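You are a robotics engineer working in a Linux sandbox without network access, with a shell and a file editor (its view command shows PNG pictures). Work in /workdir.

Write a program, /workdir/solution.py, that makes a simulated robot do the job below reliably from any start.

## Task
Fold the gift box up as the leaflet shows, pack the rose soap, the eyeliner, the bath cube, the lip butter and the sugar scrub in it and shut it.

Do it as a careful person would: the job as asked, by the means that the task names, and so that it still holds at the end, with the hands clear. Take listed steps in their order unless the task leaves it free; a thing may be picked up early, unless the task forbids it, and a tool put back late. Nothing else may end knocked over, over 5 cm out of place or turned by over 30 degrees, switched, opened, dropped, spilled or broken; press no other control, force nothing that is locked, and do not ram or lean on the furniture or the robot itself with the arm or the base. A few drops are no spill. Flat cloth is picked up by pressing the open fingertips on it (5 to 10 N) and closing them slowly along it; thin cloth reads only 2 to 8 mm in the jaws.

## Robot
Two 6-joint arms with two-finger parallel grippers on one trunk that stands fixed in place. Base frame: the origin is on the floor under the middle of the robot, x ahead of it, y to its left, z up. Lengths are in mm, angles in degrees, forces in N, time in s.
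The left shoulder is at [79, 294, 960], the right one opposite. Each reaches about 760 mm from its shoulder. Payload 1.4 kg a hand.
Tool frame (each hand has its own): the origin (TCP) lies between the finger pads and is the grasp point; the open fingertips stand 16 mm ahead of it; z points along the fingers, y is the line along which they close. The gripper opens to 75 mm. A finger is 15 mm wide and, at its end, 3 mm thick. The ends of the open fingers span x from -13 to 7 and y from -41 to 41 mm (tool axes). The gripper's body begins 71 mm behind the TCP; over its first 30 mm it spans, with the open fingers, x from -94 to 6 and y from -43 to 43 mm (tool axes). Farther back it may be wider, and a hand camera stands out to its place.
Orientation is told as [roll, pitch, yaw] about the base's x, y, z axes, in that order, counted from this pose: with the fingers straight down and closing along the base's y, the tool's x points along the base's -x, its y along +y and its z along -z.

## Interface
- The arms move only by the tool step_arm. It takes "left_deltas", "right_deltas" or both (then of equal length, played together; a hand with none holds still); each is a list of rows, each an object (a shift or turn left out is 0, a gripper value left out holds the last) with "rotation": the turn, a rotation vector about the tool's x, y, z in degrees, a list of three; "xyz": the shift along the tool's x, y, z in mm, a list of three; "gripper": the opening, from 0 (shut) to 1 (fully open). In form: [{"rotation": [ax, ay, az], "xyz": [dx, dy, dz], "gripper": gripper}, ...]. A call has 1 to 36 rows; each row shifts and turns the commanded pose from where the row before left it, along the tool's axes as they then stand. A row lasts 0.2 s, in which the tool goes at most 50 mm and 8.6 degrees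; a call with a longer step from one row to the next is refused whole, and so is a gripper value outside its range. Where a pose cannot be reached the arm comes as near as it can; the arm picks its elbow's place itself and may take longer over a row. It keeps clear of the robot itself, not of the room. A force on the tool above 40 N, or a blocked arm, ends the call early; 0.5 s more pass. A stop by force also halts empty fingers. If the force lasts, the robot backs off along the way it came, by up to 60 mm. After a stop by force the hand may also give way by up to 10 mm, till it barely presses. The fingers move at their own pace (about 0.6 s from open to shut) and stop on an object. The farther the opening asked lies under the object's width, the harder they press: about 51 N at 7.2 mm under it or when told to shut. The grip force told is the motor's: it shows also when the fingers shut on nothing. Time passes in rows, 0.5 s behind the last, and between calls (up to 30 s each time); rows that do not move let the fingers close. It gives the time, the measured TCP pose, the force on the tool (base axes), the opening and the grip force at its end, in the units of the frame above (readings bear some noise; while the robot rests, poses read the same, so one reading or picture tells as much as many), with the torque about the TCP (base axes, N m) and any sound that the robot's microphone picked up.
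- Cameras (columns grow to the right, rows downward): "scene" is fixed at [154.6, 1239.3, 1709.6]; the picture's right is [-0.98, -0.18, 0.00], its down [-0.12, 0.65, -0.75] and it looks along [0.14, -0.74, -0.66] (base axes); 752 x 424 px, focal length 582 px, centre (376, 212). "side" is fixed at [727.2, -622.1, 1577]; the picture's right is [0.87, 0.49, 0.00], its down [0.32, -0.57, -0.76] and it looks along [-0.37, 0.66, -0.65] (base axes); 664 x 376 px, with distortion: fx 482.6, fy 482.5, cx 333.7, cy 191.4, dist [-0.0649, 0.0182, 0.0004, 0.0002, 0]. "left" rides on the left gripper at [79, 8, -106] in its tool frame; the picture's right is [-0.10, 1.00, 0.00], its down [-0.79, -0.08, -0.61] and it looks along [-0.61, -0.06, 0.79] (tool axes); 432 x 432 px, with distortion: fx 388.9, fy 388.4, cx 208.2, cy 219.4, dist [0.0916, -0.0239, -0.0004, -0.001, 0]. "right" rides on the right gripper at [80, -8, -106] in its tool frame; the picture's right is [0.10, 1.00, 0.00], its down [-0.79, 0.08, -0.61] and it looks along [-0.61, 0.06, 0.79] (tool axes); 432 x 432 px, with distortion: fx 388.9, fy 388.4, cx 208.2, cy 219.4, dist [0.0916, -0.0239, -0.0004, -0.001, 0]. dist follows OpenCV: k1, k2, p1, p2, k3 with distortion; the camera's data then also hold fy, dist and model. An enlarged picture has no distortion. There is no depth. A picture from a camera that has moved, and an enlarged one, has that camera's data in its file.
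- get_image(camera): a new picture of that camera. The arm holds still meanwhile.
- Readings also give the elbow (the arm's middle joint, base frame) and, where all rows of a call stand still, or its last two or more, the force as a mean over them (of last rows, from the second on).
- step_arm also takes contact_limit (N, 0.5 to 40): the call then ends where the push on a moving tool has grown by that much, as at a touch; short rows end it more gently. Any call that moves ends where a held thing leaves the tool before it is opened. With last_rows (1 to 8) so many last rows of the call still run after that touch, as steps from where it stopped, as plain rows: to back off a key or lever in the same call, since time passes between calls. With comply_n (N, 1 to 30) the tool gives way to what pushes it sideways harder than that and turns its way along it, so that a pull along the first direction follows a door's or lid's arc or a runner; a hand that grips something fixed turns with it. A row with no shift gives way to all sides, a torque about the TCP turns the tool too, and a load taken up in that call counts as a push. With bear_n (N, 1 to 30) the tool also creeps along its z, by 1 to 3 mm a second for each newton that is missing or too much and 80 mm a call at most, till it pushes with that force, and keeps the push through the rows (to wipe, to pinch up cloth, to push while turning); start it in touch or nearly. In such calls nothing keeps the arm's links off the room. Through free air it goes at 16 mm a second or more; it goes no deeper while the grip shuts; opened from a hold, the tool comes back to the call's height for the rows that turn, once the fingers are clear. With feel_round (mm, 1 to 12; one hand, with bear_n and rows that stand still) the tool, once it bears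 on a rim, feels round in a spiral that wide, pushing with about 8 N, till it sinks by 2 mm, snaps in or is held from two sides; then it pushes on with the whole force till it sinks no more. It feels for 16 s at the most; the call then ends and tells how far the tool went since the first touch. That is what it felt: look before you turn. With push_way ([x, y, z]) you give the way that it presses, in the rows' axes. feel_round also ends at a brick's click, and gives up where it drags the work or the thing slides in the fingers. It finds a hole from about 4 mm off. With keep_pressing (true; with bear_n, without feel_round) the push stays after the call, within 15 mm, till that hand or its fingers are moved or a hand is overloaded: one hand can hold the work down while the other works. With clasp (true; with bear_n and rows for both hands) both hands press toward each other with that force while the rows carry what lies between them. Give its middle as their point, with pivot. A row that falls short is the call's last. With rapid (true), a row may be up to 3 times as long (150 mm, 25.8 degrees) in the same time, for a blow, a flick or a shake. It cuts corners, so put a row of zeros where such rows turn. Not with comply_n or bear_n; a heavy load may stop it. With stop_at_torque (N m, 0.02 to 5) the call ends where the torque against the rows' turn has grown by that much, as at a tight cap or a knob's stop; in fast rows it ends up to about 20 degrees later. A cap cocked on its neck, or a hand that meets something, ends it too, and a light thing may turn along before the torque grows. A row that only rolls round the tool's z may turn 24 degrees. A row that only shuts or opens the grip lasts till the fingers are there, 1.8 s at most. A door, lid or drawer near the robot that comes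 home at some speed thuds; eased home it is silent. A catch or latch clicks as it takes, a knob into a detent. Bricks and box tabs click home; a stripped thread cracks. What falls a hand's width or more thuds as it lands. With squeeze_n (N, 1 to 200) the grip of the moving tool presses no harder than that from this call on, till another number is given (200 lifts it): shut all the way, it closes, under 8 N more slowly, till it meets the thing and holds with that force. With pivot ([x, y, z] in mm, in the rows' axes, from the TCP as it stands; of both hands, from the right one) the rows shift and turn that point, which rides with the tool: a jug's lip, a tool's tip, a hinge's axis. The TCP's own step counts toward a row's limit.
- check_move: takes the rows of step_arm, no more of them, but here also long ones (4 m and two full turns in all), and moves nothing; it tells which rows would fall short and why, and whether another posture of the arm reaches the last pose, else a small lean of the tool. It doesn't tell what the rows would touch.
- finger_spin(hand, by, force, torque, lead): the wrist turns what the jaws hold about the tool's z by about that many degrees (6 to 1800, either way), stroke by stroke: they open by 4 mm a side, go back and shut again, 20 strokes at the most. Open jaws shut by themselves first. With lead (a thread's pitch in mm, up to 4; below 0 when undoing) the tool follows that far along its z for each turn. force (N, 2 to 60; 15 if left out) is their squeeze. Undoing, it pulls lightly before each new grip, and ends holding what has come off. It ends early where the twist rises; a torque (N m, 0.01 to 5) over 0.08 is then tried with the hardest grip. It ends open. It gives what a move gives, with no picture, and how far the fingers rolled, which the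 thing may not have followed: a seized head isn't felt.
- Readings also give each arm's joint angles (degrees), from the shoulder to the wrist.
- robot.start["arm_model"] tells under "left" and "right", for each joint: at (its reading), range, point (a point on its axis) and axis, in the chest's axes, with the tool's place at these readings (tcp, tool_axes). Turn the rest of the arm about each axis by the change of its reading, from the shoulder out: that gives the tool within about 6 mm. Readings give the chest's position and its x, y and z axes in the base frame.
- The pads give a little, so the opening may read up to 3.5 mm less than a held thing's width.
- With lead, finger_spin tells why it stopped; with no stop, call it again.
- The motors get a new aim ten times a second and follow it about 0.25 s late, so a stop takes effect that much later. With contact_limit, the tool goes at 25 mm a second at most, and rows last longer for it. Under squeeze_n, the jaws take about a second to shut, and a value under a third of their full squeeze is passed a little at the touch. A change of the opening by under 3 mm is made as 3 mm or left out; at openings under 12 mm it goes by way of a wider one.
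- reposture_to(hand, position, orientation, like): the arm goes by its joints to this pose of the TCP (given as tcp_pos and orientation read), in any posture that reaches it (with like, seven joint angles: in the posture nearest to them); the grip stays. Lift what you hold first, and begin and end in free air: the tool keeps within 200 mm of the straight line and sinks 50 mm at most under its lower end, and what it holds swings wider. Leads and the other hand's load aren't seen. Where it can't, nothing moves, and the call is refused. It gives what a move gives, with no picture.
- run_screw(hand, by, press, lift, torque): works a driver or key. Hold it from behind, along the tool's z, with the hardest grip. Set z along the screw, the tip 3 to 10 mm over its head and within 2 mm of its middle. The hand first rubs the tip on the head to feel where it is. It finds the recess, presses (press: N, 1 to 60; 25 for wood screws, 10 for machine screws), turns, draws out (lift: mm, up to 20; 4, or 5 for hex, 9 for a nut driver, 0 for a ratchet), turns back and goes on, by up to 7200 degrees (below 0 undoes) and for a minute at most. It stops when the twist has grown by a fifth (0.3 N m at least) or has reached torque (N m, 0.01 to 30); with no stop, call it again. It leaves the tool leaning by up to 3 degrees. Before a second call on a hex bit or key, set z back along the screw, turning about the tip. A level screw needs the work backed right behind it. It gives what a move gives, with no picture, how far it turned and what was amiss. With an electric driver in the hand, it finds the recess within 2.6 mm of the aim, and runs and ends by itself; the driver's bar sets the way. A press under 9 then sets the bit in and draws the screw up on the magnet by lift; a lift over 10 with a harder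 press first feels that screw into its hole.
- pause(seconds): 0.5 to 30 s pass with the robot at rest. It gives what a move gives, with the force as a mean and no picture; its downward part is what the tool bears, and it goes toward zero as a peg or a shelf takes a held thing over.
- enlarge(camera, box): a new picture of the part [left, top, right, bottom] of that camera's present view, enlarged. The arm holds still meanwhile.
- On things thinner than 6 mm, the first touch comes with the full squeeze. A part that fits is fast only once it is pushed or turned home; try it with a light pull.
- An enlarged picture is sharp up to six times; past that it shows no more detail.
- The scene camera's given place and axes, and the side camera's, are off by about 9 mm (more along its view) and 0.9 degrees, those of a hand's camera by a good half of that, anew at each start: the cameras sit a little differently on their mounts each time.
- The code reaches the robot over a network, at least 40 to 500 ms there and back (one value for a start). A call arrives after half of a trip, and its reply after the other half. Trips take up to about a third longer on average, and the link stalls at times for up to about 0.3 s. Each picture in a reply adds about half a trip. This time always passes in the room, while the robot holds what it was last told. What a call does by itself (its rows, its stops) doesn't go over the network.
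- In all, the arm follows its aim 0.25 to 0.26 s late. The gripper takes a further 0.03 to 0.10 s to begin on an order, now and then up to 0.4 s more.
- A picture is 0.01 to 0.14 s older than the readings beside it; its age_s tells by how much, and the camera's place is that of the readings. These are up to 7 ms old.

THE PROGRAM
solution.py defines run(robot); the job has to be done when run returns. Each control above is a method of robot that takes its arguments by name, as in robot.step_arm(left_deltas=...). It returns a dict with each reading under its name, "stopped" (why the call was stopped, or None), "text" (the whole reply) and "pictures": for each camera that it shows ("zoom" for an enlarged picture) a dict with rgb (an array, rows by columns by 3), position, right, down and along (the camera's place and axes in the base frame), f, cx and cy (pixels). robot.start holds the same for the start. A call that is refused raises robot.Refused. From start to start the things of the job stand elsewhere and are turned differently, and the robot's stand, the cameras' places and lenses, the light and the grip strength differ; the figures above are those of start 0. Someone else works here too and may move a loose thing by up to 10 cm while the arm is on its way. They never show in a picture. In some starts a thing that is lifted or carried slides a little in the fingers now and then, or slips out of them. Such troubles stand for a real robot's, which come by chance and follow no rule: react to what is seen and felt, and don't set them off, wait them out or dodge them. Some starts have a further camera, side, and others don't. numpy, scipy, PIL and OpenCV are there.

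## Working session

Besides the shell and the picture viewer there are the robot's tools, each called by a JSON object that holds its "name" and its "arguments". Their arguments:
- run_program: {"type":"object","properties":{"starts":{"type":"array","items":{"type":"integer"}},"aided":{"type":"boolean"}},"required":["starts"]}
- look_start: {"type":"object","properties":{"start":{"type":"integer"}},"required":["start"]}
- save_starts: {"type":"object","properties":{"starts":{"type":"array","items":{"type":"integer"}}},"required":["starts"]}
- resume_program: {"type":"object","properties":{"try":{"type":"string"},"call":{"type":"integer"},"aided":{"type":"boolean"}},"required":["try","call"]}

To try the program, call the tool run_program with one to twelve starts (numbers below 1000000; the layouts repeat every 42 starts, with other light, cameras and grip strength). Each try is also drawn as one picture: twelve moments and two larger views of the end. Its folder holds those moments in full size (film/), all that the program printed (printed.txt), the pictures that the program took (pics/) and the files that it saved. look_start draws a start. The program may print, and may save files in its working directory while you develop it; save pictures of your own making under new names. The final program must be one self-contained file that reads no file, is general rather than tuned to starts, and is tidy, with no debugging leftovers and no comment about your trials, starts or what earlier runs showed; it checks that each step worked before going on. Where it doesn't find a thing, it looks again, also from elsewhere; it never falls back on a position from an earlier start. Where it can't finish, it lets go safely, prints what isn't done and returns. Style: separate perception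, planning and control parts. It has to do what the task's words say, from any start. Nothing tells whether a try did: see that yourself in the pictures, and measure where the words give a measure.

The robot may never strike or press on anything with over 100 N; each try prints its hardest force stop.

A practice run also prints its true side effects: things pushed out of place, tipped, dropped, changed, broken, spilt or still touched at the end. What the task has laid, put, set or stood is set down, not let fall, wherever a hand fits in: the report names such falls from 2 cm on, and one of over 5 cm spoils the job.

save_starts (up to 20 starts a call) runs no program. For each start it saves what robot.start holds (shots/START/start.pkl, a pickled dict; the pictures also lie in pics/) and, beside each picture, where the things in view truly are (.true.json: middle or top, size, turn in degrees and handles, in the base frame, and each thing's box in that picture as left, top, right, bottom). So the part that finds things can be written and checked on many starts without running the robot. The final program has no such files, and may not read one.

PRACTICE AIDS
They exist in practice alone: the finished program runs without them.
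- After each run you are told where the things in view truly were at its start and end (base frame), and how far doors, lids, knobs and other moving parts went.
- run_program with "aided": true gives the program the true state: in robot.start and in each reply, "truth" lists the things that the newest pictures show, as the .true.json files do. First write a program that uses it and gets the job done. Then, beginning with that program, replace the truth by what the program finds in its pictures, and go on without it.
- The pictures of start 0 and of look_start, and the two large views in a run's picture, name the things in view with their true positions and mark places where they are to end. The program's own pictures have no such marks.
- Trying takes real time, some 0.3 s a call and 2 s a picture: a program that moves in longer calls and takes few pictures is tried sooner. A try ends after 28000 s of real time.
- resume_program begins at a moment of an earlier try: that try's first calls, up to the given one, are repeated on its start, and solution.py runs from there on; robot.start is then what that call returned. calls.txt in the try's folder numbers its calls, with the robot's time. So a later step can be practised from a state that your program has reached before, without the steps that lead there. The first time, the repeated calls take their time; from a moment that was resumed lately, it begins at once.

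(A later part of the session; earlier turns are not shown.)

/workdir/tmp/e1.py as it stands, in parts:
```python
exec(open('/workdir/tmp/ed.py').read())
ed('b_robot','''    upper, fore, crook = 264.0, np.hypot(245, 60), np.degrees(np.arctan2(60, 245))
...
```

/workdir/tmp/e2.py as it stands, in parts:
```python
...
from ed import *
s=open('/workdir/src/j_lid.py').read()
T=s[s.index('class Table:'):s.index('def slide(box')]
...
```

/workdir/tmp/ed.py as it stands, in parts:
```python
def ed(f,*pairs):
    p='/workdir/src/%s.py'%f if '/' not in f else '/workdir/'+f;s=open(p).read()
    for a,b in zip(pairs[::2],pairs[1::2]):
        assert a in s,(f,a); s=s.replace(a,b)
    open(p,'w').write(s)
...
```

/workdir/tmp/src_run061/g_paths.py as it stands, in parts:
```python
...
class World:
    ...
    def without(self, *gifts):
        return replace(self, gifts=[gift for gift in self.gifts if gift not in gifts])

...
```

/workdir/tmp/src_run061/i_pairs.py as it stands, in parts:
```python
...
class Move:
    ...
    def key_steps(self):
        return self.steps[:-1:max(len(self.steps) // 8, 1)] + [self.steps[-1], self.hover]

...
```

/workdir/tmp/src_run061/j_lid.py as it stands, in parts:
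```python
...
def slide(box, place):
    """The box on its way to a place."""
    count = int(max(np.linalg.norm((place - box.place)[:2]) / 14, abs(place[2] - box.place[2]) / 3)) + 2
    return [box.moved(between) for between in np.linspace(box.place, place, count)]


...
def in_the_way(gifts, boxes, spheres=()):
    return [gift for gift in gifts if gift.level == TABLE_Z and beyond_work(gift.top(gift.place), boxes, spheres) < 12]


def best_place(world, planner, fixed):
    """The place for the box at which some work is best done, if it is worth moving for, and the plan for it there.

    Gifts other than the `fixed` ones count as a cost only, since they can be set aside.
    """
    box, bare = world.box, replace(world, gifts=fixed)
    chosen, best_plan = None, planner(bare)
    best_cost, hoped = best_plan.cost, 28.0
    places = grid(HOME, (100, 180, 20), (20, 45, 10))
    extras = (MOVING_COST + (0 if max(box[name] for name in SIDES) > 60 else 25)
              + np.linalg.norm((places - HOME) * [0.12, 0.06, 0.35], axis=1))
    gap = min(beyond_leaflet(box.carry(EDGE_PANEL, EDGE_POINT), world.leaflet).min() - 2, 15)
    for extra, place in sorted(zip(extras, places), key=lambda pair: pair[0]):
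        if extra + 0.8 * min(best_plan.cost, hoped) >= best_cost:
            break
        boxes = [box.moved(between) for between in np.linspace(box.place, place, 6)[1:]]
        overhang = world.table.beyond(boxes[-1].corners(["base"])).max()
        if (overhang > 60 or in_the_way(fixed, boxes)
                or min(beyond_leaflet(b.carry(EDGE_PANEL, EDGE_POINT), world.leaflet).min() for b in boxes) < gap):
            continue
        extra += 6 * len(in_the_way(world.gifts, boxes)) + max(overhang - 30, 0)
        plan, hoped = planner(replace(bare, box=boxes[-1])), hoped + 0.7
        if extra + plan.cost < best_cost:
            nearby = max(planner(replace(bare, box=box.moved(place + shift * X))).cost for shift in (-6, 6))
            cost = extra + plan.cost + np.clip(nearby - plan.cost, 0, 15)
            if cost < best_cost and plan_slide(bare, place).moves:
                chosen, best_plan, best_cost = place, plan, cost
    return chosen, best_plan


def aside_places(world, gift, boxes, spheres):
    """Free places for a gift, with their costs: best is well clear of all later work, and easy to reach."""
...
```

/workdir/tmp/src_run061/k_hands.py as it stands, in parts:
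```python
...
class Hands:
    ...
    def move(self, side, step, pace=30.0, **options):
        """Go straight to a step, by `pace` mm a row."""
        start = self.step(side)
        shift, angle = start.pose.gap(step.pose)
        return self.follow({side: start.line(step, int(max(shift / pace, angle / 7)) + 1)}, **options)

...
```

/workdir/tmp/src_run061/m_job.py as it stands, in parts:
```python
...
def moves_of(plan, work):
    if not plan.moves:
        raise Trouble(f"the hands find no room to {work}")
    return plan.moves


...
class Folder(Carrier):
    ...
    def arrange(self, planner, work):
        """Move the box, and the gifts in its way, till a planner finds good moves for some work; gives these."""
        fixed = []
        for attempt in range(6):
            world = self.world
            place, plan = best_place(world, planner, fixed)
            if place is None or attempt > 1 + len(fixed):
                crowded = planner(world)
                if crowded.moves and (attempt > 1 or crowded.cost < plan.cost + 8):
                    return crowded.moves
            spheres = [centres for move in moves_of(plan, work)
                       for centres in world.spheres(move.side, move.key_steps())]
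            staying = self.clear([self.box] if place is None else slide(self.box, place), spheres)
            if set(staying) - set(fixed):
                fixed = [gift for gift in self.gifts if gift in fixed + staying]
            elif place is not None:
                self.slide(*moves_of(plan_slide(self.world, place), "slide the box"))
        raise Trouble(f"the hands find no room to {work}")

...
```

```bash
cd /workdir && cat src/g_paths.py src/h_folds.py
```

```text
# ======================================================================================
# Planning: free space
# ======================================================================================

NO_FORCE = np.zeros(3)
JOINT_COST = np.array([1.0, 1.0, 0.9, 0.6, 0.5, 0.3])
PARKED = np.array([-65.0, -5.0, 100.0, 70.0, 90.0, 0.0])


@dataclass(frozen=True, eq=False)
class Step:
    """A point on a hand's way: its true pose, its opening, and the force that a point of it presses with."""
    pose: Pose
    opening: float
    force: np.ndarray = field(default_factory=NO_FORCE.copy)
    contact: np.ndarray = field(default_factory=NO_FORCE.copy)

    def shifted(self, shift):
        return replace(self, pose=self.pose.shifted(shift))

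    def pressing(self, force):
        return replace(self, force=force)

    def toward(self, other, share):
        pairs = (self.opening, other.opening), (self.force, other.force), (self.contact, other.contact)
        return Step(self.pose.toward(other.pose, share), *[(1 - share) * a + share * b for a, b in pairs])

    def line(self, other, count):
        return [self.toward(other, (i + 1) / count) for i in range(count)]


@dataclass(frozen=True, eq=False)
class Plan:
    """Moves, one after the other or side by side, and what they cost; none if the work can't be done."""
    cost: float = np.inf
    moves: tuple = ()


def finger_lead(axes, toward, depth):
    """How far the shut fingers, at a depth behind their end, stand ahead of that end in a direction."""
    way = toward @ axes
    return depth * (0.84 * max(-way[0], 0) + 0.16 * abs(way[1]) - way[2])


def fingertip_at(point, axes, toward, force=0.0):
    """The step at which the shut fingers, pushing toward a direction, touch a point."""
    contact = np.clip(30 * toward @ axes, [-7, -2.5, 0], [7, 2.5, 0])
    return Step(Pose.placing(contact, point, axes), 0.0, force * toward, contact)


def between_arms(centres, others):
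    """Distance of spheres' centres to the spheres of the other arm, beyond a margin."""
    return (spatial.distance.cdist(centres.reshape(-1, 3), others) - RADII).min(1).reshape(centres.shape[:-1]) - 22


@dataclass(frozen=True, eq=False)
class World:
    """What the arms have to keep clear of."""
    box: Box
    leaflet: np.ndarray
    gifts: list
    models: dict
    postures: dict
    openings: dict
    doubts: dict
    table: Table = None

    def with_arm(self, side, posture, opening):
        return replace(self, postures={**self.postures, side: posture}, openings={**self.openings, side: opening})

    def alone(self, side):
        return self.with_arm(OTHER[side], None, 0)

    def without(self, *gifts):
        return replace(self, gifts=[gift for gift in self.gifts if gift not in gifts])

    def beyond_things(self, point):
        return min(self.box.distances(point[None]).min(), beyond_leaflet(point, self.leaflet) - 20,
                   *[gift.distance(point) for gift in self.gifts])

    def rooms(self, side, postures, opening, work=None):
        """The room between an arm and each panel or other thing, beyond the margins: things x postures.

        `work` names the panels that the fingers of a working hand may touch; they may touch the table, too.
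        """
        postures, free = np.atleast_2d(postures), work is None
        centres = self.models[side].spheres(postures, opening)
        radii = RADII + self.doubts[side]
        panels = np.full((len(NAMES), *centres.shape[:2]), 100.0)
        low = centres[..., 2] - radii < self.box.corners()[:, 2].max() + 60
        touched = np.outer(np.isin(NAMES, work or ()), np.broadcast_to(FINGERS, low.shape)[low])
        panels[:, low] = np.where(touched, 100, self.box.distances(centres[low]))
        room = [*panels - (10 if free else 2),
                centres[..., 2] - TABLE_Z - (28 if free else np.where(FINGERS, -np.inf, 5)),
                beyond_leaflet(centres, self.leaflet) - 20,
                np.where(UPPER_ARM, np.inf, beyond_trunk(centres) - 5)]
        room += [gift.distance(centres) - (10 if free else 3) for gift in self.gifts]
        if self.postures[OTHER[side]] is not None:
            other = self.models[OTHER[side]].spheres(self.postures[OTHER[side]], self.openings[OTHER[side]])
            room.append(between_arms(centres, other))
        own = np.linalg.norm(centres[:, HAND, None] - centres[:, None, UPPER_ARM], axis=-1)
        own -= RADII[HAND, None] + RADII[UPPER_ARM]
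        return np.vstack([(room - radii).min(2), own.min((1, 2)) - 15, 2 * (joint_room(postures) - 3)])

    def clearance(self, side, postures, opening, work=None):
        return self.rooms(side, postures, opening, work).min(0)

    def room(self, side, steps, work=None):
        """The least room on a hand's way; negative if it can't be gone, or if it bears down where the table may end."""
        model, openings, postures = self.models[side], [step.opening for step in steps], []
        for step in steps:
            postures.append(model.posture(step.pose))
            if joint_room(postures[-1]) < 3:
                return 2 * (joint_room(postures[-1]) - 3)
        aims = np.array([posture + model.give(posture, step.force, step.contact)
                         for posture, step in zip(postures, steps)])
        trunk = beyond_trunk(arm_spheres(side, aims, openings)[:, ~UPPER_ARM]) - RADII[~UPPER_ARM]
        table = [32 - self.table.beyond(step.pose.at(step.contact)) for step in steps if step.force[2] < -8]
        things = self.clearance(side, postures, openings, work)
        return min(things.min(), trunk.min() - 10, 2 * joint_room(aims).min() - 2, *table)

    def spheres(self, side, steps):
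        model = self.models[side]
        return model.spheres(np.array([model.posture(step.pose) for step in steps]), [step.opening for step in steps])

    def effort(self, side, posture):
        """How far an arm has to turn its joints to get to a posture."""
        return np.abs((posture - self.postures[side]) * JOINT_COST).max()

    def posture(self, side, step):
        return self.models[side].posture(step.pose)

    def stiffness(self, side, step):
        return self.models[side].stiffness(self.posture(side, step))

    def route(self, side, goal, opening):
        """Postures that lead an arm to a goal through free space, or None.

        Near its ends the way may be as close to a thing as they are.
        """
        start, random = self.postures[side], np.random.default_rng(0)
        ends = np.array([start, goal])
        tight = np.minimum(self.rooms(side, ends, opening) - 1, 0)[:, None]

        def free_part(a, b):
            way = np.linspace(a, b, int(np.abs((b - a) * JOINT_COST).max() / 2) + 2)[1:]
            allowed = np.minimum((tight + 0.5 * np.abs((way[:, None] - ends) * JOINT_COST).max(-1)).min(2), 0)
            blocked = np.flatnonzero((self.rooms(side, way, opening) < allowed).any(0))
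            return (way[max(blocked[0] - 2, 0)] if blocked[0] > 1 else None, False) if len(blocked) else (b, True)

        def extend(tree, target):
            branch = min(tree, key=lambda path: np.linalg.norm((path[-1] - target) * JOINT_COST))
            end, whole = free_part(branch[-1], target)
            if end is not None:
                tree.append(branch + [end])
            return end is not None, whole

        trees = [[start]], [[goal]]
        path = [start, goal] if free_part(start, goal)[1] else None
        for attempt in range(400):
            if path:
                break
            grown, met = trees[attempt % 2], trees[1 - attempt % 2]
            target = grown[0][0] + random.normal([0, -12, -6, 8, 0, 0], 6 + attempt / 6)
            if extend(grown, np.clip(target, JOINT_LOW + 4, JOINT_HIGH - 4))[0] and extend(met, grown[-1][-1])[1]:
                path = trees[0][-1] + trees[1][-1][-2::-1]
        while path and (skips := [i for i in range(1, len(path) - 1) if free_part(path[i - 1], path[i + 1])[1]]):
            del path[skips[0]]
        return path and path[1:]


def lookouts(world, side, targets, distances, random, count=40):
    """Free postures from which a hand's camera sees one of some points, from within a range of distances."""
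    postures = []
    for _ in range(15 * count):
        axes = turn([*random.uniform(-45, 45, 2), 0]) @ hand_axes(heading(random.uniform(0, 360)))
        sight = axes @ LENS_ALONG[side]
        if sight[2] < -0.55:
            eye = targets[random.integers(len(targets))] - sight * random.uniform(*distances)
            postures.append(world.models[side].posture(Pose.placing(LENS[side], eye, axes)))
    postures = np.array(postures)[joint_room(np.array(postures)) > 8]
    return postures[world.clearance(side, postures, JAWS) > 8][:count] if len(postures) else postures


def search_points(first, random):
    """Points all over the table within the arms' reach, the nearest first: a coarse net of them, then a fine one."""
    nets = [grid((450, -60, TABLE_Z + 10), (250, 300, 0), (step, 1.2 * step, 1)) + flat(random.uniform(-20, 20, 2))
            for step in (125, 50)]
    return [point for net in nets for point in sorted(net, key=lambda point: np.linalg.norm(point - first))]


# ======================================================================================
# Planning: folding with one hand
# ======================================================================================
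# A crease keeps about two thirds of what it is bent beyond 15 degrees, so each flap is bent well past upright.

HOLD = 21.0
HOVER = 72.0


def rest_angle(peak):
    return max(0.65 * (peak - 15), 0.0)


@dataclass(frozen=True)
class Flap:
    """A flap that one hand can fold: the panel it hangs on, its creases, and spots on its crease and edge."""
    parent: str
    creases: tuple
    hinge: tuple
    edge: tuple
    spots: tuple
    peak: float

    def section(self, box, spot=0.0):
        """Point on the crease, outward direction, length and angle of the flap at a spot along it."""
        outward = flat(PANELS[self.creases[0]].outward)
        along = spot * np.abs(cross(outward, UP))[:2]
        hinge, edge = box.on(self.parent, *(self.hinge + along)), box.on(self.creases[-1], *(self.edge + along))
        outward, chord = box.axes @ outward, edge - hinge
        return hinge + UP * CARD / 2, outward, np.linalg.norm(chord), np.degrees(np.arctan2(chord[2], chord @ outward))

    def angle(self, box):
        return self.section(box)[3]


FLAPS = {"inner": Flap("front", ("top", "inner"), (0, -139.5), (0, -197.4), (0, -12, 12), 150),
         "tuck": Flap("lid", ("tuck",), (0, 302.4), (0, 347.3), (0, -25, 25), 112)}
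for _side, _wing, _sign in zip(SIDES, WINGS, (-1, 1)):
    FLAPS[_side] = Flap("base", (_side,), (81.5 * _sign, 0), (134.6 * _sign, 0), (0, -40, 40), 148)
    FLAPS[_wing] = Flap("lid", (_wing,), (76.8 * _sign, 237), (122.2 * _sign, 237), (0, -25, 25), 150)


@dataclass(frozen=True, eq=False)
class Stroke:
    """One hand bends a flap: the inner finger holds the card down, the outer one carries the flap's edge up.

    The hand tilts, as far as `top`, about the inner fingertip, which stands `inside` the crease.
    """
    side: str
    flap: Flap
    spot: float
    hinge: np.ndarray
    outward: np.ndarray
    length: float
    angle: float
    top: float
    lean: float
    flip: int

    def renewed(self, box):
        hinge, outward, _, _ = self.flap.section(box, self.spot)
        return replace(self, hinge=hinge, outward=outward)

    def at(self, tilt, width, load=0.0):
        contact = np.array([7 * np.sign(self.lean), -self.flip * (width / 2 + 2.5), 0])
        anchor = self.hinge - self.outward * (self.inside + 2.5)
        axes = hand_axes(self.outward, tilt, self.lean, self.flip)
        return Step(Pose.placing(contact, anchor, axes), width, -load * UP, contact)

    @property
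    def hover(self):
        return self.start.shifted(UP * HOVER)

    def press(self):
        return self.start.pressing(-7 * UP).line(self.start.pressing(-self.load * UP), 2)

    def release(self):
        opened = self.at(self.last_tilt, JAWS)
        raised = self.at(self.last_tilt / 2, JAWS).shifted(UP * HOVER / 2)
        easing = self.steps()[-1].line(opened.pressing(-7 * UP), 4)
        return easing + [opened] + opened.line(raised, 4) + [replace(self.hover, opening=JAWS)]

    def key_steps(self):
        return [self.at(self.top + 4, self.start.opening, self.load),
                self.start.pressing(-self.load * UP), self.at(self.top, JAWS), self.hover]

    def room(self, world):
        return world.room(self.side, self.key_steps(), (self.flap.parent, *self.flap.creases))


class Pry(Stroke):
    """The stroke for a flap that lies low: its edge is squeezed toward the crease and sticks to the outer pad."""
    inside, load, squeeze, best_top, seconds = 3.0, HOLD, 14.0, 50, 0

    @property
    def outcome(self):
        return self.angle + 14, 12

    @property
    def span(self):
        return self.inside + self.length * cosd(self.angle)

    @property
    def first_tilt(self):
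        """The tilt at which the inner fingertip is on the card and the outer one on the table."""
        return -np.degrees(CARD / (self.span + 7))

    @property
    def last_tilt(self):
        return self.top

    @property
    def start(self):
        return self.at(self.first_tilt, self.span + 7)

    @property
    def peak(self):
        return self.angle + self.top

    def squeezed(self, tilt, width):
        return replace(self.at(tilt, width, HOLD), opening=self.span - 18)

    def press(self):
        return super().press() + [self.squeezed(self.first_tilt, self.span + slack) for slack in (7, 0)]

    def steps(self):
        gripped = self.press()[-1]
        seated = replace(gripped, contact=gripped.contact * [1, -1, 1])
        way = gripped.line(seated, 2) + seated.line(gripped, 2) if self.angle < 4 else []
        tilts = 0, 4, 8, 13, *np.linspace(18, self.top, int(self.top / 7))
        return way + [self.squeezed(tilt, self.span - 2) for tilt in tilts]


class Sweep(Stroke):
    """The stroke for a flap that stands half up: the outer finger sweeps it over toward the inner one."""

    @property
    def squeeze(self):
        return 17.0 if self.flap.peak > 100 else 6.0

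    @property
    def seconds(self):
        return 5 if self.peak > 139 else 2 if self.flap.peak < 100 else 0

    @property
    def outcome(self):
        return (83, 4) if self.flap.peak < 100 else (max(rest_angle(self.peak) - 3, self.angle), 12)

    @property
    def load(self):
        return HOLD if self.inside < 36 else 14.0

    @property
    def best_top(self):
        return 25 if self.flap.peak < 100 else 45 if self.inside < 36 else 35

    @property
    def inside(self):
        return min(JAWS - 7 - self.length * cosd(self.angle), self.length + 4, 52)

    @property
    def last_tilt(self):
        return self.bends()[-1][0]

    @property
    def start(self):
        return self.at(0, JAWS)

    @property
    def peak(self):
        return self.flap.peak if self.inside * sind(self.top) > 16 else min(self.flap.peak, 92 + self.top)

    def width(self, tilt, angle):
        """The jaws' width at which the outer finger holds the flap at an angle."""
        if angle - tilt <= 90:
            edge = self.inside * cosd(tilt) + self.length * cosd(angle - tilt)
            return edge + 1.5 * sind(angle - tilt) - 3 * sind(tilt)
        return (self.inside * sind(angle) + 1.5) / sind(angle - tilt)

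    def bends(self):
        """Tilt of the hand and angle of the flap along the stroke; at first the flap's edge sticks to the pad."""
        tilts = np.linspace(0, self.top, int(self.top / 4) + 2)
        sines = np.minimum(sind(self.angle) + self.inside * sind(tilts) / self.length, 0.8)
        carried = tilts + np.degrees(np.arcsin(sines))
        way = [(tilt, max(angle, self.angle)) for tilt, angle in zip(tilts, carried) if angle < self.peak]
        radius = 0.72 * self.length
        for angle in np.linspace(way[-1][1], self.peak, int((self.peak - way[-1][1]) / 5) + 2)[1:]:
            tilt = np.degrees(np.arctan2(radius * sind(angle), self.inside + radius * cosd(angle)))
            way.append((min(self.top, tilt) if angle > 130 else self.top, angle))
        return way

    def steps(self):
        way = []
        for tilt, angle in self.bends():
            over = np.clip((angle - 100) / 40, 0, 1)
            step = self.at(tilt, self.width(tilt, angle), self.load + over * (HOLD + 2 - self.load))
            way.append(replace(step, opening=max(step.opening - 8 - 8 * over, 0)))
        return self.start.pressing(-self.load * UP).line(way[0], 3) + way[1:]


def plan_stroke(world, flap, misses=0, side="left"):
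    """The stroke that bends a flap well, in a posture in which the arm is not too stiff to dose its push.

    The more strokes have missed, the more a good posture is worth, and each time another spot is preferred.
    """
    best, kind = Plan(), Pry if flap.angle(world.box) < 30 - min(misses, 3) else Sweep
    worth, preferred = 2**min(misses, 3), flap.spots[misses % len(flap.spots)]
    for lean, spot, flip in itertools.product((0, 15, -15, 30), flap.spots, (1, -1)):
        stroke = kind(side, flap, spot, *flap.section(world.box, spot), 0, lean, flip)
        if joint_room(world.models[side].posture(stroke.start.pose)) < 3:
            continue
        cost = (0.4 * worth * abs(lean) + 0.04 * abs(spot - preferred)
                + (12 if kind is Pry else 6) * max(world.stiffness(side, stroke.start) - 1.8, 0))
        for top in range(stroke.best_top, 20, -5):
            if cost >= best.cost:
                break
            stroke = replace(stroke, top=top)
            room = stroke.room(world.alone(side))
            if room > 0 and cost + 0.3 * max(10 - room, 0) < best.cost:
                best = Plan(cost + 0.3 * max(10 - room, 0), (stroke,))
            cost += 5 * worth
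    return best
```

```bash
cd /workdir && cat src/k_hands.py; cat tmp/t114.py tmp/t115.py tmp/t107.py; sed -n '/^class Gift/,$p' src/c_box.py
```

```text
# ======================================================================================
# Control: arms and cameras
# ======================================================================================

class Trouble(Exception):
    """A step could not be done."""


class Hands:
    """Drives the arms to true poses, and takes pictures."""

    def __init__(self, robot, belief):
        self.robot, self.belief, self.reading = robot, belief, dict(robot.start)
        self.aims = self.postures()
        self.trims = {side: np.zeros(6) for side in SIGN}
        self.jaws = {side: self.width(side) for side in SIGN}
        self.progress, self.clicks = 0, 0
        self.samples = {name: self._view(name, picture) for name, picture in robot.start["pictures"].items()}

    def posture(self, side):
        return np.delete(np.array(self.reading[side + "_joint angles"], float), 2)

    def postures(self):
        return {side: self.posture(side) for side in SIGN}

    def width(self, side):
        return self.reading[side + "_width"]

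    def strain(self, side):
        """The torques with which the joints press on something."""
        return (self.aims[side] - self.trims[side] - self.posture(side)) / MOTOR_GIVE

    def pose(self, side):
        return self.belief.model(side).pose(self.posture(side) - GEAR_GIVE * self.strain(side))

    def step(self, side):
        return Step(self.pose(side), self.jaws[side])

    def picture(self, name, box=None):
        reply = self._call("enlarge", camera=name, box=box) if box else self._call("get_image", camera=name)
        return self._view(name, reply["pictures"]["zoom" if box else name])

    def wait(self, seconds):
        for done in range(0, seconds, 30):
            self._call("pause", seconds=min(seconds - done, 30))

    def travel(self, side, path, opening):
        """Go through free air by way of some postures; tells whether the arm got there."""
        self.trims[side] = np.zeros(6)
        last = path[-1] + ((path[-2] if len(path) > 1 else self.aims[side]) - path[-1]) * 0.03
        if not self._play({side: [(posture, opening) for posture in path[:-1] + [last, path[-1]]]}):
            return False
        self.anchor(side)
        return True

    def anchor(self, side):
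        """After a stop the robot may aim elsewhere than it is thought to; a free hand shows where."""
        for _ in range(2):
            goal = self.aims[side]
            shift, angle = hand_pose(side, goal).gap(hand_pose(side, self.posture(side)))
            if shift > 6 or angle > 2:
                self.aims[side] = self.posture(side)
                self._play({side: [(goal, self.jaws[side])]})

    def follow(self, ways, **options):
        """Take one hand or both through steps, each in a row or more; tells whether they went all the way."""
        return self._play({side: [(self._aim(side, step), step.opening) for step in steps]
                           for side, steps in ways.items()}, **options)

    def insist(self, ways, **options):
        """Like follow, but it goes on where the robot stops because the card has slid in the jaws."""
        idle = {side: [(self.aims[side], self.jaws[side])] for side in SIGN if side not in ways}
        trims, done = dict(self.trims), 0
        for attempt in range(12):
            if not (attempt and idle) or self._play(idle):
                self.trims = dict(trims)
                if self.follow({side: steps[min(done, len(steps) - 1):] for side, steps in ways.items()}, **options):
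                    return True
                done += self.progress
            if "left the tool" not in str(self.reading["stopped"]):
                break
        self.progress = done
        return False

    def move(self, side, step, pace=30.0, **options):
        """Go straight to a step, by `pace` mm a row."""
        start = self.step(side)
        shift, angle = start.pose.gap(step.pose)
        return self.follow({side: start.line(step, int(max(shift / pace, angle / 7)) + 1)}, **options)

    def grip(self, side, opening, **options):
        """Work the jaws while the hand keeps its aim."""
        return self._play({side: [(self.aims[side], opening)] * 3}, **options)

    def settle(self, side, step, tolerance=1.0):
        """Work off what the joints' friction leaves between a free hand and its goal."""
        model = self.belief.model(side)
        goal = model.posture(step.pose, exact=True)
        for _ in range(4):
            shift, angle = model.pose(self.posture(side)).gap(step.pose)
            if shift < tolerance and angle < 0.6 * tolerance:
                break
            trim = self.trims[side] + goal - self.posture(side)
            self.trims[side] = trim / max(np.abs(trim).max() / 3, 1)
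            self.follow({side: [step]})

    def touch(self, side, step):
        """Come down till the hand's contact point lightly touches; tells how much higher than the step it does."""
        above = step.shifted(9 * UP)
        self.move(side, above)
        self.settle(side, above)
        depth = 0.5 + 5 / self.belief.model(side).stiffness(self.posture(side))
        way = above.line(step.shifted(-depth * UP), 4)
        for _ in range(4):
            self.follow({side: way})
            height = self.pose(side).at(step.contact)[2] - step.pose.at(step.contact)[2]
            if self.reading[side + "_wrist_force"][2] > 4:
                break
            way = [way[-1].shifted(-2 * UP)]
        return height

    def _aim(self, side, step):
        model = self.belief.model(side)
        posture = model.posture(step.pose, exact=True)
        aim = posture + model.give(posture, step.force, step.contact) + self.trims[side]
        return np.clip(aim, JOINT_LOW, JOINT_HIGH)

    def _play(self, ways, **options):
        rows, ends = {side: [] for side in ways}, []
        aims, jaws = dict(self.aims), dict(self.jaws)
        for goals in zip(*ways.values()):
            goals = dict(zip(ways, goals))
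            for count in itertools.count(1):
                parts = {side: self._rows(side, aims[side], goal[0], count) for side, goal in goals.items()}
                if all(np.linalg.norm(row["xyz"]) < 48 and np.linalg.norm(row["rotation"]) < 8.4
                       for part in parts.values() for row in part):
                    break
            for side, (aim, opening) in goals.items():
                if abs(opening - ways[side][-1][1]) < 3:
                    opening = ways[side][-1][1]
                if abs(opening - jaws[side]) >= 3 or (opening != jaws[side] and opening in (0, JAWS)):
                    parts[side][0]["gripper"], jaws[side] = float(np.clip(opening / JAWS, 0, 1)), opening
                rows[side] += parts[side]
                aims[side] = aim
            ends.append(len(rows[side]))
        for first in range(0, ends[-1], 36):
            deltas = {side + "_deltas": rows[side][first:first + 36] for side in rows}
            reply = self._call("step_arm", **deltas, **options)
            if reply["stopped"] or "out of reach" in reply["text"]:
                for side in SIGN if reply["stopped"] else ways:
                    self.aims[side], self.trims[side] = self.posture(side), np.zeros(6)
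                self.jaws.update({side: self.width(side) for side in ways})
                row = re.search(r"in row (\d+)", str(reply["stopped"]))
                self.progress = np.searchsorted(ends, first + int(row[1]) if row else ends[-1])
                return False
        self.aims, self.jaws = aims, jaws
        return True

    @staticmethod
    def _rows(side, start, goal, count):
        if np.array_equal(start, goal):
            return [{"xyz": [0.0] * 3, "rotation": [0.0] * 3} for _ in range(count)]
        poses = [hand_pose(side, posture).backed(TIP_AHEAD) for posture in np.linspace(start, goal, count + 1)]
        return [{"xyz": ((b.point - a.point) @ a.axes).tolist(), "rotation": turn_vector(a.axes.T @ b.axes).tolist()}
                for a, b in zip(poses, poses[1:])]

    def _call(self, tool, **arguments):
        reply = getattr(self.robot, tool)(**arguments)
        self.reading.update(reply)
        self.clicks += "".join(re.findall(r"heard:.*", reply["text"])).count("click")
        return reply

    def _view(self, name, picture):
        return View(name, picture, self.postures(), {side: self.width(side) for side in SIGN})
__name__='x'
exec(open('/workdir/tmp/t107.py').read())
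w=world_of('061_start505',368);box=w.box;print(box.place,w.leaflet,[(g.name,g.place) for g in w.gifts])
pl=lambda W:plan_ear(W,'right front ear');fixed=[]
for i in range(4):
    t=time.time();place,plan=best_place(w,pl,fixed);print(place,plan.cost,time.time()-t,'crowded',pl(w).cost)
    if not plan.moves: break
    spheres=[c for m in plan.moves for c in w.spheres(m.side,m.key_steps())];boxes=[box] if place is None else slide(box,place)
    G=in_the_way(w.gifts,boxes,spheres);print([g.name for g in G],[len(aside_places(w,g,boxes,spheres)) for g in G],[[len(grips(w,g,k)) for k in (PLAIN,AWKWARD,REMOTE)] for g in G]);e=next_aside(w,G,boxes,spheres);print(e and e[0].name)
    fixed+=G
__name__0=__name__;__name__='x'
exec(open('/workdir/tmp/t107.py').read())
__name__=__name__0
from multiprocessing import Pool
w=world_of('061_start505',int(sys.argv[1]));box=w.box;bare=replace(w,gifts=[])
def one(place):
    b=box.moved(place);oh=w.table.beyond(b.corners(['base'])).max()
    if oh>60: return
    plan=plan_ear(replace(bare,box=b),'right front ear')
    if not plan.moves: return
    spheres=[c for m in plan.moves for c in w.spheres(m.side,m.key_steps())];boxes=slide(box,place);G=in_the_way(w.gifts,boxes,spheres)
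    return '%s oh%d c%d %s'%(place.astype(int),oh,plan.cost,[(g.name[:3],len(aside_places(w,g,boxes,spheres))) for g in G])
if __name__=='__main__':
    print(w.table.reaches)
    for r in Pool(2).imap(one,grid((475,90,0),(40,90,30),(20,45,10))):
        if r: print(r)
exec(open('/workdir/tmp/lib.py').read())
import time
def world_of(run,call):
    M=pickle.load(open(f'/workdir/runs/{run}/dev.pkl','rb'))['marks'];m=pickle.loads(M[call]);B=Belief();B.mean=m['mean'];G=all_gifts()
    for g,d in zip(G,m['gifts']): vars(g).update(d)
    T=Table.__new__(Table);T.reaches=m['table']
    return World(B.box,m['job']['leaflet'],G,{s:B.model(s) for s in SIGN},{s:np.delete(np.array(m['reading'][s+'_joint angles']),2) for s in SIGN},m['jaws'],dict(left=0,right=0),T)
if __name__=='__main__':
    w=world_of('058_start85',623);box=w.box;bare=replace(w,gifts=[]);print(box.place,w.leaflet,w.table.reaches,[w.models[s].errors[:3] if hasattr(w.models[s],'errors') else '' for s in SIGN])
    for place in grid((475,0,10),(20,45,10),(20,45,10)):
        b=box.moved(place);W=replace(bare,box=b);oh=w.table.beyond(b.corners(['base'])).max()
        lifted,standing=(replace(W,box=swung(b,a)) for a in (20,42))
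        print(place,'oh %.0f'%oh,*(['pack %.0f shut %.0f back %.0f lift %.0f slide %.0f'%(packing_cost(standing),plan_shut(standing).cost,plan_back(lifted).cost,plan_pair(W,floor_holds(b),lid_lifts(b,'left')).cost,plan_slide(bare,place).cost)] if oh<75 else []))
class Gift:
    """A gift: its size and range of hues (none for black), and once it is found its place (x, y, yaw) and level."""
    name: str
    size: tuple
    round: bool
    hues: tuple
    place: np.ndarray = None
    level: float = TABLE_Z
    set_down: bool = False

    @property
    def radius(self):
        return self.size[0] / 2 if self.round else np.hypot(*self.size[:2]) / 2

    @property
    def period(self):
        return 90 if self.size[0] == self.size[1] else 180

    @property
    def middle(self):
        return flat(self.place, self.level + self.size[2] / 2)

    def found(self, place, level):
        """Take a new place; of the turns that look alike, the one nearest to the last is kept."""
        if self.place is not None:
            place = flat(place, self.place[2] + (0 if self.round else wrap(place[2] - self.place[2], self.period)))
        self.place, self.level = place, level

    def rim(self):
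        """Points around its foot and the outward directions there, in its own axes."""
        if self.round:
            outward = np.array([heading(angle) for angle in range(0, 360, 15)])
            return outward * self.radius, outward
        outward = np.repeat([X, Y, -X, -Y], 6, 0)
        along = np.cross(UP, outward) * np.tile(np.linspace(-0.8, 0.8, 6), 4)[:, None]
        return (outward + along) * self.size / 2, outward

    def top(self, places):
        """Points around its top and in the middle, when it lies on the table at each of some places."""
        return put(np.r_[self.rim()[0], [[0, 0, 0]]] + UP * (TABLE_Z + self.size[2]), places)

    def distance(self, points):
        local = (points - flat(self.place, self.level)) @ turn(UP * self.place[2])
        if self.round:
            local = np.stack([np.hypot(local[..., 0], local[..., 1]), 0 * local[..., 0], local[..., 2]], -1)
        high = np.multiply(self.size, [0.5, 0.5, 1])
        return beyond_box(local, high * [-1, -1, 0], high)


def all_gifts():
    return [Gift("rose soap", (60, 40, 20), False, (305, 361)), Gift("eyeliner", (75, 20, 18), False, None),
            Gift("bath cube", (38, 38, 20), False, (85, 200)), Gift("lip butter", (38, 38, 19), True, (33, 70)),
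            Gift("sugar scrub", (42, 42, 20), True, (200, 232))]


class Table:
    """The part of the table that is known to be there: between the things on it, about square to the robot."""
    DIRECTIONS = np.array([heading(side + skew) for side in range(0, 360, 90) for skew in (-8, 0, 8)])

    def __init__(self, box, leaflet, gifts):
        middles = [gift.middle for gift in gifts]
        points = np.vstack([box.corners(["base"]), box.at(0, 220), put(LEAFLET, leaflet), middles])
        self.reaches = (points @ self.DIRECTIONS.T).max(0)

    def beyond(self, points):
        return (points @ self.DIRECTIONS.T - self.reaches).max(-1)
```

```bash
cd /workdir && cat tmp/lib.py | head -30; time python3 tmp/t114.py; time python3 tmp/t115.py 368
```

```text
import glob,pickle,sys
for f in sorted(glob.glob('/workdir/src/[a-y]_*.py')): exec(compile(open(f).read(),f,'exec'))
from PIL import Image
np.set_printoptions(precision=1,suppress=True,linewidth=200)
def start(s): return pickle.load(open(f'/workdir/shots/{s}/start.pkl','rb'))
def truth(s):
    import json
    T={}
    for f in glob.glob(f'/workdir/shots/{s}/pics/*.true.json'):
        for t in json.load(open(f))['things']: T[t['name']]=t
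    return T
def montage(ims,cols,out='/workdir/tmp/m.png'):
    h=max(i.shape[0] for i in ims);w=max(i.shape[1] for i in ims);M=np.zeros((h*((len(ims)+cols-1)//cols),w*cols,3),np.uint8)
    for k,i in enumerate(ims): M[k//cols*h:k//cols*h+i.shape[0],k%cols*w:k%cols*w+i.shape[1]]=i
    Image.fromarray(M).save(out)
[492.2 183.2  18.6] [746.9 221.9  12.2] [('rose soap', array([ 683.4, -127. ,   79.5])), ('eyeliner', array([661.7, -29.1,  52.6])), ('bath cube', array([ 623.9, -129.3,   77.2])), ('lip butter', array([ 439.1, -172.4,    0. ])), ('sugar scrub', array([500.8, -53.6,   0. ]))]
[495.  45. -20.] 18.951713412040704 26.600709676742554 crowded inf
['lip butter', 'sugar scrub'] [0, 0] [[46, 674, 293], [15, 269, 112]]
None
None inf 8.85755443572998 crowded inf
[ 916.3  932.9  931.4  596.7  528.4  449.8 -375.3 -420.  -411.4  109.5  172.4  231.9]
[455   0   0] oh53 c27 [('lip', 0), ('sug', 0)]
[455  45   0] oh47 c33 [('lip', 0), ('sug', 0)]
[475   0 -30] oh58 c10 [('lip', 1), ('sug', 1)]
[475   0 -20] oh53 c13 [('lip', 0), ('sug', 0)]
[475   0 -10] oh45 c26 [('lip', 0), ('sug', 0)]
[475   0   0] oh33 c33 [('bat', 0), ('lip', 0), ('sug', 0)]
[475  45 -30] oh58 c12 [('lip', 0), ('sug', 0)]
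[475  45 -20] oh51 c13 [('lip', 0), ('sug', 0)]
[475  45 -10] oh40 c27 [('lip', 0), ('sug', 0)]
[475  90 -30] oh58 c12 [('sug', 8)]
[475  90 -20] oh51 c29 [('sug', 7)]
[475  90 -10] oh40 c35 [('sug', 5)]
[475 135 -30] oh58 c24 [('sug', 18)]
[475 135 -20] oh51 c35 [('sug', 18)]
[495   0 -30] oh38 c19 [('lip', 0), ('sug', 0)]
[495   0 -20] oh33 c18 [('lip', 0), ('sug', 0)]
[495   0 -10] oh25 c27 [('bat', 0), ('lip', 0), ('sug', 0)]
[495  45 -30] oh38 c17 [('lip', 0), ('sug', 0)]
[495  45 -20] oh31 c18 [('lip', 0), ('sug', 0)]
[495  45 -10] oh20 c35 [('lip', 0), ('sug', 0)]
[495  90 -30] oh38 c25 [('sug', 9)]
[495  90 -20] oh31 c35 [('sug', 5)]
[495 135 -30] oh38 c37 [('sug', 18)]
[515   0 -30] oh18 c31 [('lip', 0), ('sug', 0)]
[515   0 -20] oh14 c34 [('bat', 2), ('lip', 0), ('sug', 0)]
[515   0 -10] oh5 c35 [('bat', 0), ('lip', 0), ('sug', 0)]
[515  45 -30] oh18 c31 [('lip', 1), ('sug', 0)]
[515  45 -20] oh11 c28 [('bat', 0), ('sug', 0)]
[515  90 -30] oh18 c36 [('sug', 7)]
real	0m42.836s
user	0m42.913s
sys	0m0.076s

real	0m13.039s
user	0m25.116s
sys	0m0.263s
```

```bash
cd /workdir && cat src/i_pairs.py; grep -v "left the tool" runs/061_start505/log.txt | grep -n "arrange\|place\|TROUBLE\|carry\|slide\|mark" | head -80
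```

```text
# ======================================================================================
# Planning: folding with two hands
# ======================================================================================

@dataclass(frozen=True, eq=False)
class Move:
    """What one hand does: it comes from `hover` to the first of its steps; `work` names the panels it may touch.

    `boxes` holds the box's state at each step. The hand stays a while after `peak` steps, so that the crease sets.
    """
    side: str
    hover: Step
    steps: list
    work: tuple
    cost: float
    boxes: list = None
    peak: int = None

    def key_steps(self):
        return self.steps[:-1:max(len(self.steps) // 8, 1)] + [self.steps[-1], self.hover]

    def room(self, world):
        if not self.boxes:
            return world.room(self.side, self.key_steps(), self.work)
        room = replace(world, box=self.boxes[0]).room(self.side, [self.hover, self.steps[0]], self.work)
        for i in range(len(self.steps) - 1, 0, -4):
            if room > 0:
                room = min(room, replace(world, box=self.boxes[i]).room(self.side, [self.steps[i]], self.work))
        return room


def feasible(world, moves, count):
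    """The cheapest moves that an arm can make, with their cost and spheres."""
    found = []
    for move in sorted(moves, key=lambda move: move.cost):
        room = move.room(world)
        if room > 0:
            found.append((move.cost + 0.5 * max(12 - room, 0), move, world.spheres(move.side, move.key_steps())))
            if len(found) == count:
                break
    return found


def plan_one(world, moves):
    """The best of some moves while the other arm stays where it is."""
    plans = [Plan(cost + 0.03 * world.effort(move.side, world.posture(move.side, move.hover)), (move,))
             for cost, move, _ in feasible(world, moves, 10)]
    return min(plans, key=lambda plan: plan.cost, default=Plan())


def plan_pair(world, holds, moves):
    """The best pair of a hold for one hand and a move for the other."""
    best, pairs = Plan(), []
    for side in SIGN:
        if found := feasible(world.alone(side), [move for move in moves if move.side == side], 30):
            partners = feasible(world.alone(OTHER[side]), [hold for hold in holds if hold.side != side], 200)
            pairs += itertools.product(partners, found)
    pairs.sort(key=lambda pair: pair[0][0] + pair[1][0])
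    for (hold_cost, hold, holding), (move_cost, move, moving) in pairs:
        if hold_cost + move_cost >= best.cost:
            break
        room = min((between_arms(moving, centres) - RADII).min() for centres in holding[:-1])
        cost = hold_cost + move_cost + 0.5 * max(20 - room, 0)
        if room > 0 and cost < best.cost:
            best = Plan(cost, (hold, move))
    return best


def holds_on(box, side, spots, force):
    """Ways to press panels that lie on the table down with the shut fingers; a spot is panel, u, v and cost."""
    holds = []
    for (name, u, v, cost), yaw, lean in itertools.product(spots, range(0, 360, 30), (0, 15, -15, 28, -28)):
        step = fingertip_at(box.at(u, v, CARD), hand_axes(heading(yaw), 0, lean), -UP, force)
        hover = step.pressing(NO_FORCE).shifted(UP * HOVER)
        holds.append(Move(side, hover, [step], (name, "front", "top"), cost + 0.5 * abs(lean)))
    return holds


def ear_pushes(box, side, ear, peak):
    """Ways to push an ear round with the shut fingers.

    At first the fingertips lead and push low and far out, or else the side wall would tip in and jam the ear on the
    card below. That matters less once the wall's other ear props it.
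    """
    signs = np.sign(PANELS[ear].hinge)
    propped = any(box[name] > 50 for name in NAMES[1:] if PANELS[name].parent == PANELS[ear].parent)
    angles = np.linspace(box[ear] - 24, peak, int((peak - box[ear]) / 12) + 4)
    bent = [box.bent({ear: angle}) for angle in angles]
    touches = [(b.on(ear, *signs * [81.5 + 12, 83.2 + np.interp(b[ear], (45, 90), (47, 44))], -CARD / 2),
                b.rotations[INDEX[ear], :, 2]) for b in bent]
    touches = [(flat(point, max(point[2], TABLE_Z + 11)), toward) for point, toward in touches]
    outward, inward = signs[0] * box.axes[:, 0], -signs[1] * box.axes[:, 1]
    moves = []
    for yaw, lean, slant in itertools.product(range(-120, 121, 20), (0, 12, -12, 24), (0, 8, 16, -10)):
        upright = hand_axes(turn(UP * yaw) @ cross(inward, UP), 0, lean)
        slanted = [turn(cross(UP, outward) * slant * np.clip((100 - angle) / 70, 0, 1)) @ upright for angle in angles]
        early = max(finger_lead(axes, unit(flat(toward)), 38) for axes, (_, toward) in zip(slanted[1:5], touches[1:]))
        leads = [max(finger_lead(axes, toward, 38), 0) for axes, (_, toward) in zip(slanted, touches)]
        if max(leads) < 26:
            steps = [fingertip_at(point - toward * lead, axes, toward, 0.01 * max(angle, 0))
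                     for (point, toward), lead, axes, angle in zip(touches, leads, slanted, angles)]
            cost = 0.2 * abs(lean) + 0.1 * abs(slant) + 0.4 * max(leads[5:], default=0) + max(early + 2, 0)
            cost += 0 if propped else max(abs(yaw + 24 * signs.prod()) - 17, 0) * np.interp(early, (-10, -2), (0, 1.5))
            moves.append(Move(side, steps[0].shifted(UP * 60), steps, (ear,), cost))
    return moves


def plan_ear(world, ear):
    """One hand holds the blank down while the other pushes an ear in."""
    box, sign = world.box, np.sign(PANELS[ear].hinge[0])
    if "front" in ear:
        holds = holds_on(box, "left", [("base", -30 * sign, 40, 0), ("back", 0, 125, 0), ("lid", 0, 170, 3)], 22)
        holds += holds_on(box, "right", [("inner", -55 * sign, -175, 10), ("inner", -20 * sign, -185, 10)], 22)
    else:
        name, v = ("front", -120) if box["front"] < 20 else ("base", -45)
        holds = holds_on(box, "right", [(name, u, v, 0) for u in (0, -45, 45)], 22)
    return plan_pair(world, holds, [move for side in SIGN for move in ear_pushes(box, side, ear, 150)])


# Angles of the front wall, its top and the inner wall; how far out the finger bears; tilt and opening of the hand.
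ROLL = ((50, 3, 20, 24, 42, 0), (70, 3, 20, 27, 30, 0), (86, 4, 22, 29, 15, 0), (89, 13, 38, 30, 10, 26),
        (87, 28, 42, 33, 8, 46), (85, 36, 56, 36, 5, 52), (85, 38, 75, 37, 0, 52), (86, 42, 92, 38, 0, 46),
        (88, 46, 106, 39, 0, 36), (89, 52, 116, 41, 0, 24), (90, 58, 120, 43, 0, 13))
CREASE = 120.0  # the moment at which a long crease yields, in N mm


def front_rolls(box, side):
    """Ways to raise the front wall and roll the inner wall over the ears.

    The shut fingers lift the flap and carry it up. Then the jaws open: the inner finger wipes the inner wall over and
    down, starting near its root so that the wall's top bends first, and the outer one comes down behind the wall.
    An inner wall that is bent already wouldn't carry the flap up: then the jaws come open and the outer finger helps.
    """
    outward = -box.axes[:, 1]
    straight = box["top"] + box["inner"] < 45
    _, reach, height = box.local(box.on("inner", 0, -197.4 if straight else -168, -CARD / 2))
    if straight:
        reach, low = min(reach, -176), np.clip(height / 2 - 2, 4, 28)
        lead = (reach - 10, low, 45), (reach + 8, low, 45), (-168, 28, 48)
    else:
        low = max(height + 6, 38)
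        lead = (reach - 40, low, 45), (reach, low, 45), (-81, 72, 45), (-57, 74, 45), (-47, 63, 22)
    keys = [(box.at(0, v, up), NO_FORCE, tilt, 0 if straight else 46) for v, up, tilt in lead]
    for front, top, inner, radius, tilt, opening in ROLL if straight else ROLL[7:]:
        bent = box.bent({"front": front, "top": top, "inner": inner})
        slope = front + top + inner
        wipe = np.clip(abs(slope - 180) / 60, 0, 0.5)
        force = np.array([0, -wipe, 1]) * CREASE / (radius + 7) if opening else UP * CREASE / (radius + 60)
        keys.append((bent.on("inner", 0, -146.3 - radius, -CARD / 2 - 2.5 * max(sind(slope - tilt), 0)),
                     bent.rotations[INDEX["inner"]] @ force, tilt, opening))
    moves = []
    for u, lean, flip in itertools.product((-50, -42, -56), (22, 30, 14), (1, -1)):
        steps = []
        for point, force, tilt, opening in keys:
            contact = np.array([7 * np.sign(lean), -flip * opening / 2, 0])
            pose = Pose.placing(contact, point + u * box.axes[:, 0], hand_axes(outward, -tilt, lean, flip))
            steps.append(Step(pose, opening, force, contact))
        moves.append(Move(side, steps[0].shifted(UP * 45), steps + [replace(steps[-1], opening=0)], FRONT_WALL,
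                          0.3 * abs(u + 50) + 0.8 * abs(lean - 22)))
    return moves


def ridge_presses(box, side):
    """Ways to press the far end of the rolled wall's top down with the shut fingers."""
    presses = []
    for u, yaw, lean, tilt in itertools.product((72, 64), range(0, 360, 15), (0, 12, -12, 24, -24), (0, 12, -12)):
        step = Step(Pose(box.at(u, -80, 60), box.axes @ hand_axes(heading(yaw), tilt, lean)), 0)
        presses.append(Move(side, step.shifted(UP * 40), [step], FRONT_WALL + ("right side",),
                            0.4 * abs(lean) + 0.4 * abs(tilt) + 20 * abs(sind(yaw))))
    return presses


def plan_roll(world):
    """The left hand holds the floor down while the right one rolls the front wall, and then presses that wall home."""
    box = world.box
    world, rolled = (replace(world, box=box.bent(dict(zip(FRONT_WALL, angles))))
                     for angles in ((0, 0, 20), ROLL[-1][:3]))
    rolls, presses = [], ridge_presses(box, "left")
    for _, roll, _ in feasible(world.alone("right"), front_rolls(box, "right"), 4):
        pinch = roll.steps[-2]
        press = plan_one(rolled.with_arm("right", world.posture("right", pinch), pinch.opening), presses)
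        if press.moves:
            rolls.append(replace(roll, cost=roll.cost + press.cost))
    spots = [("base", u, v, 0.1 * (v - 30) + 0.2 * (u + 45)) for u in (0, -25, -45) for v in (30, 48)]
    return plan_pair(world, holds_on(box, "left", spots, 26), rolls)
39:  mark 64
50:  mark 74
61:  mark 85
72:  mark 98
83:  mark 109
94:  mark 120
105:  mark 132
115:  mark 142
125:  mark 157
135:  mark 169
145:  mark 183
149:  carry #194 t456 r [  69.4 -456.    12. ] tilt-0.3 F [0 1 1] w39.8/0 g14 | 514,309,-5 ls=80
153:  mark 200
157:  carry #210 t484 r [ 153.6 -429.8   16.7] tilt-0.1 F [0 1 0] w35.6/0 g16 | 514,309,-5 ls=80
161:  mark 219
168:  mark 227
179:  mark 237
189:  mark 251
198:  mark 267
208:  mark 283
219:  mark 296
231:  mark 315
243:  mark 332
247:  carry #338 t788 r [  78.8 -360.    17.1] tilt0.3 F [ 4  2 -1] w59.6/0 g14 | 497,180,18 inn=19 lbe=86 ls=77 rbe=85 rs=76
251:  mark 346
252:TROUBLE 346 the hands find no room to fold the right front ear in
256:  mark 351
269:TROUBLE 368 the hands find no room to fold the right front ear in
273:  mark 373
285:TROUBLE 388 the hands find no room to fold the right front ear in
289:  mark 393
301:TROUBLE 408 the hands find no room to fold the right front ear in
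```

```bash
cd /workdir && cat tmp/ed.py && cat > tmp/e201.py <<'EOF'
exec(open('/workdir/tmp/ed.py').read())
import os
os.chdir('/workdir')
def sub(f,a,b):
    s=open(f).read(); assert s.count(a)==1,(f,a,s.count(a)); open(f,'w').write(s.replace(a,b))
sub('src/g_paths.py','''    def effort(self, side, posture):''','''    def swept(self, moves):
        return [centres for move in moves for centres in self.spheres(move.side, move.key_steps())]

    def effort(self, side, posture):''')
sub('src/m_job.py','''            spheres = [centres for move in moves_of(plan, work)
                       for centres in world.spheres(move.side, move.key_steps())]
''','''            spheres = world.swept(moves_of(plan, work))
''')
sub('src/j_lid.py','''def best_place(world, planner, fixed):''','''def crowding_cost(world, fixed, boxes, plan):
    """The cost of the gifts that lie in the way of some work and for which no other place is free."""
    cost, spheres = 0, world.swept(plan.moves)
    for gift in in_the_way(world.without(*fixed).gifts, boxes, spheres):
        if places := aside_places(world, gift, boxes, spheres):
            world = replace(world, gifts=world.without(gift).gifts + [replace(gift, place=np.array(places[0][:3]))])
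        else:
            cost += 60
    return cost


def best_place(world, planner, fixed):''')
sub('src/j_lid.py','''    best_cost, hoped = best_plan.cost, 28.0
''','''    best_cost, hoped = best_plan.cost + crowding_cost(world, fixed, [box], best_plan), 28.0
''')
sub('src/j_lid.py','''        if extra + plan.cost < best_cost:
            nearby''','''        if extra + plan.cost < best_cost:
            extra += crowding_cost(world, fixed, slide(box, place), plan)
        if extra + plan.cost < best_cost:
            nearby''')
EOF
python3 tmp/e201.py && time python3 tmp/t114.py
```

```text
def ed(f,*pairs):
    p='/workdir/src/%s.py'%f if '/' not in f else '/workdir/'+f;s=open(p).read()
    for a,b in zip(pairs[::2],pairs[1::2]):
        assert a in s,(f,a); s=s.replace(a,b)
    open(p,'w').write(s)
def between(f,a,b,new):
    p='/workdir/src/%s.py'%f if '/' not in f else '/workdir/'+f;s=open(p).read();i=s.index(a);j=s.index(b,i) if b else len(s)
    open(p,'w').write(s[:i]+new+s[j:])
[492.2 183.2  18.6] [746.9 221.9  12.2] [('rose soap', array([ 683.4, -127. ,   79.5])), ('eyeliner', array([661.7, -29.1,  52.6])), ('bath cube', array([ 623.9, -129.3,   77.2])), ('lip butter', array([ 439.1, -172.4,    0. ])), ('sugar scrub', array([500.8, -53.6,   0. ]))]
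[495.  90. -20.] 35.193896712863804 23.631794452667236 crowded inf
['sugar scrub'] [5] [[15, 269, 112]]
sugar scrub
None inf 8.3878014087677 crowded inf
real	0m34.309s
user	0m34.366s
sys	0m0.092s
```

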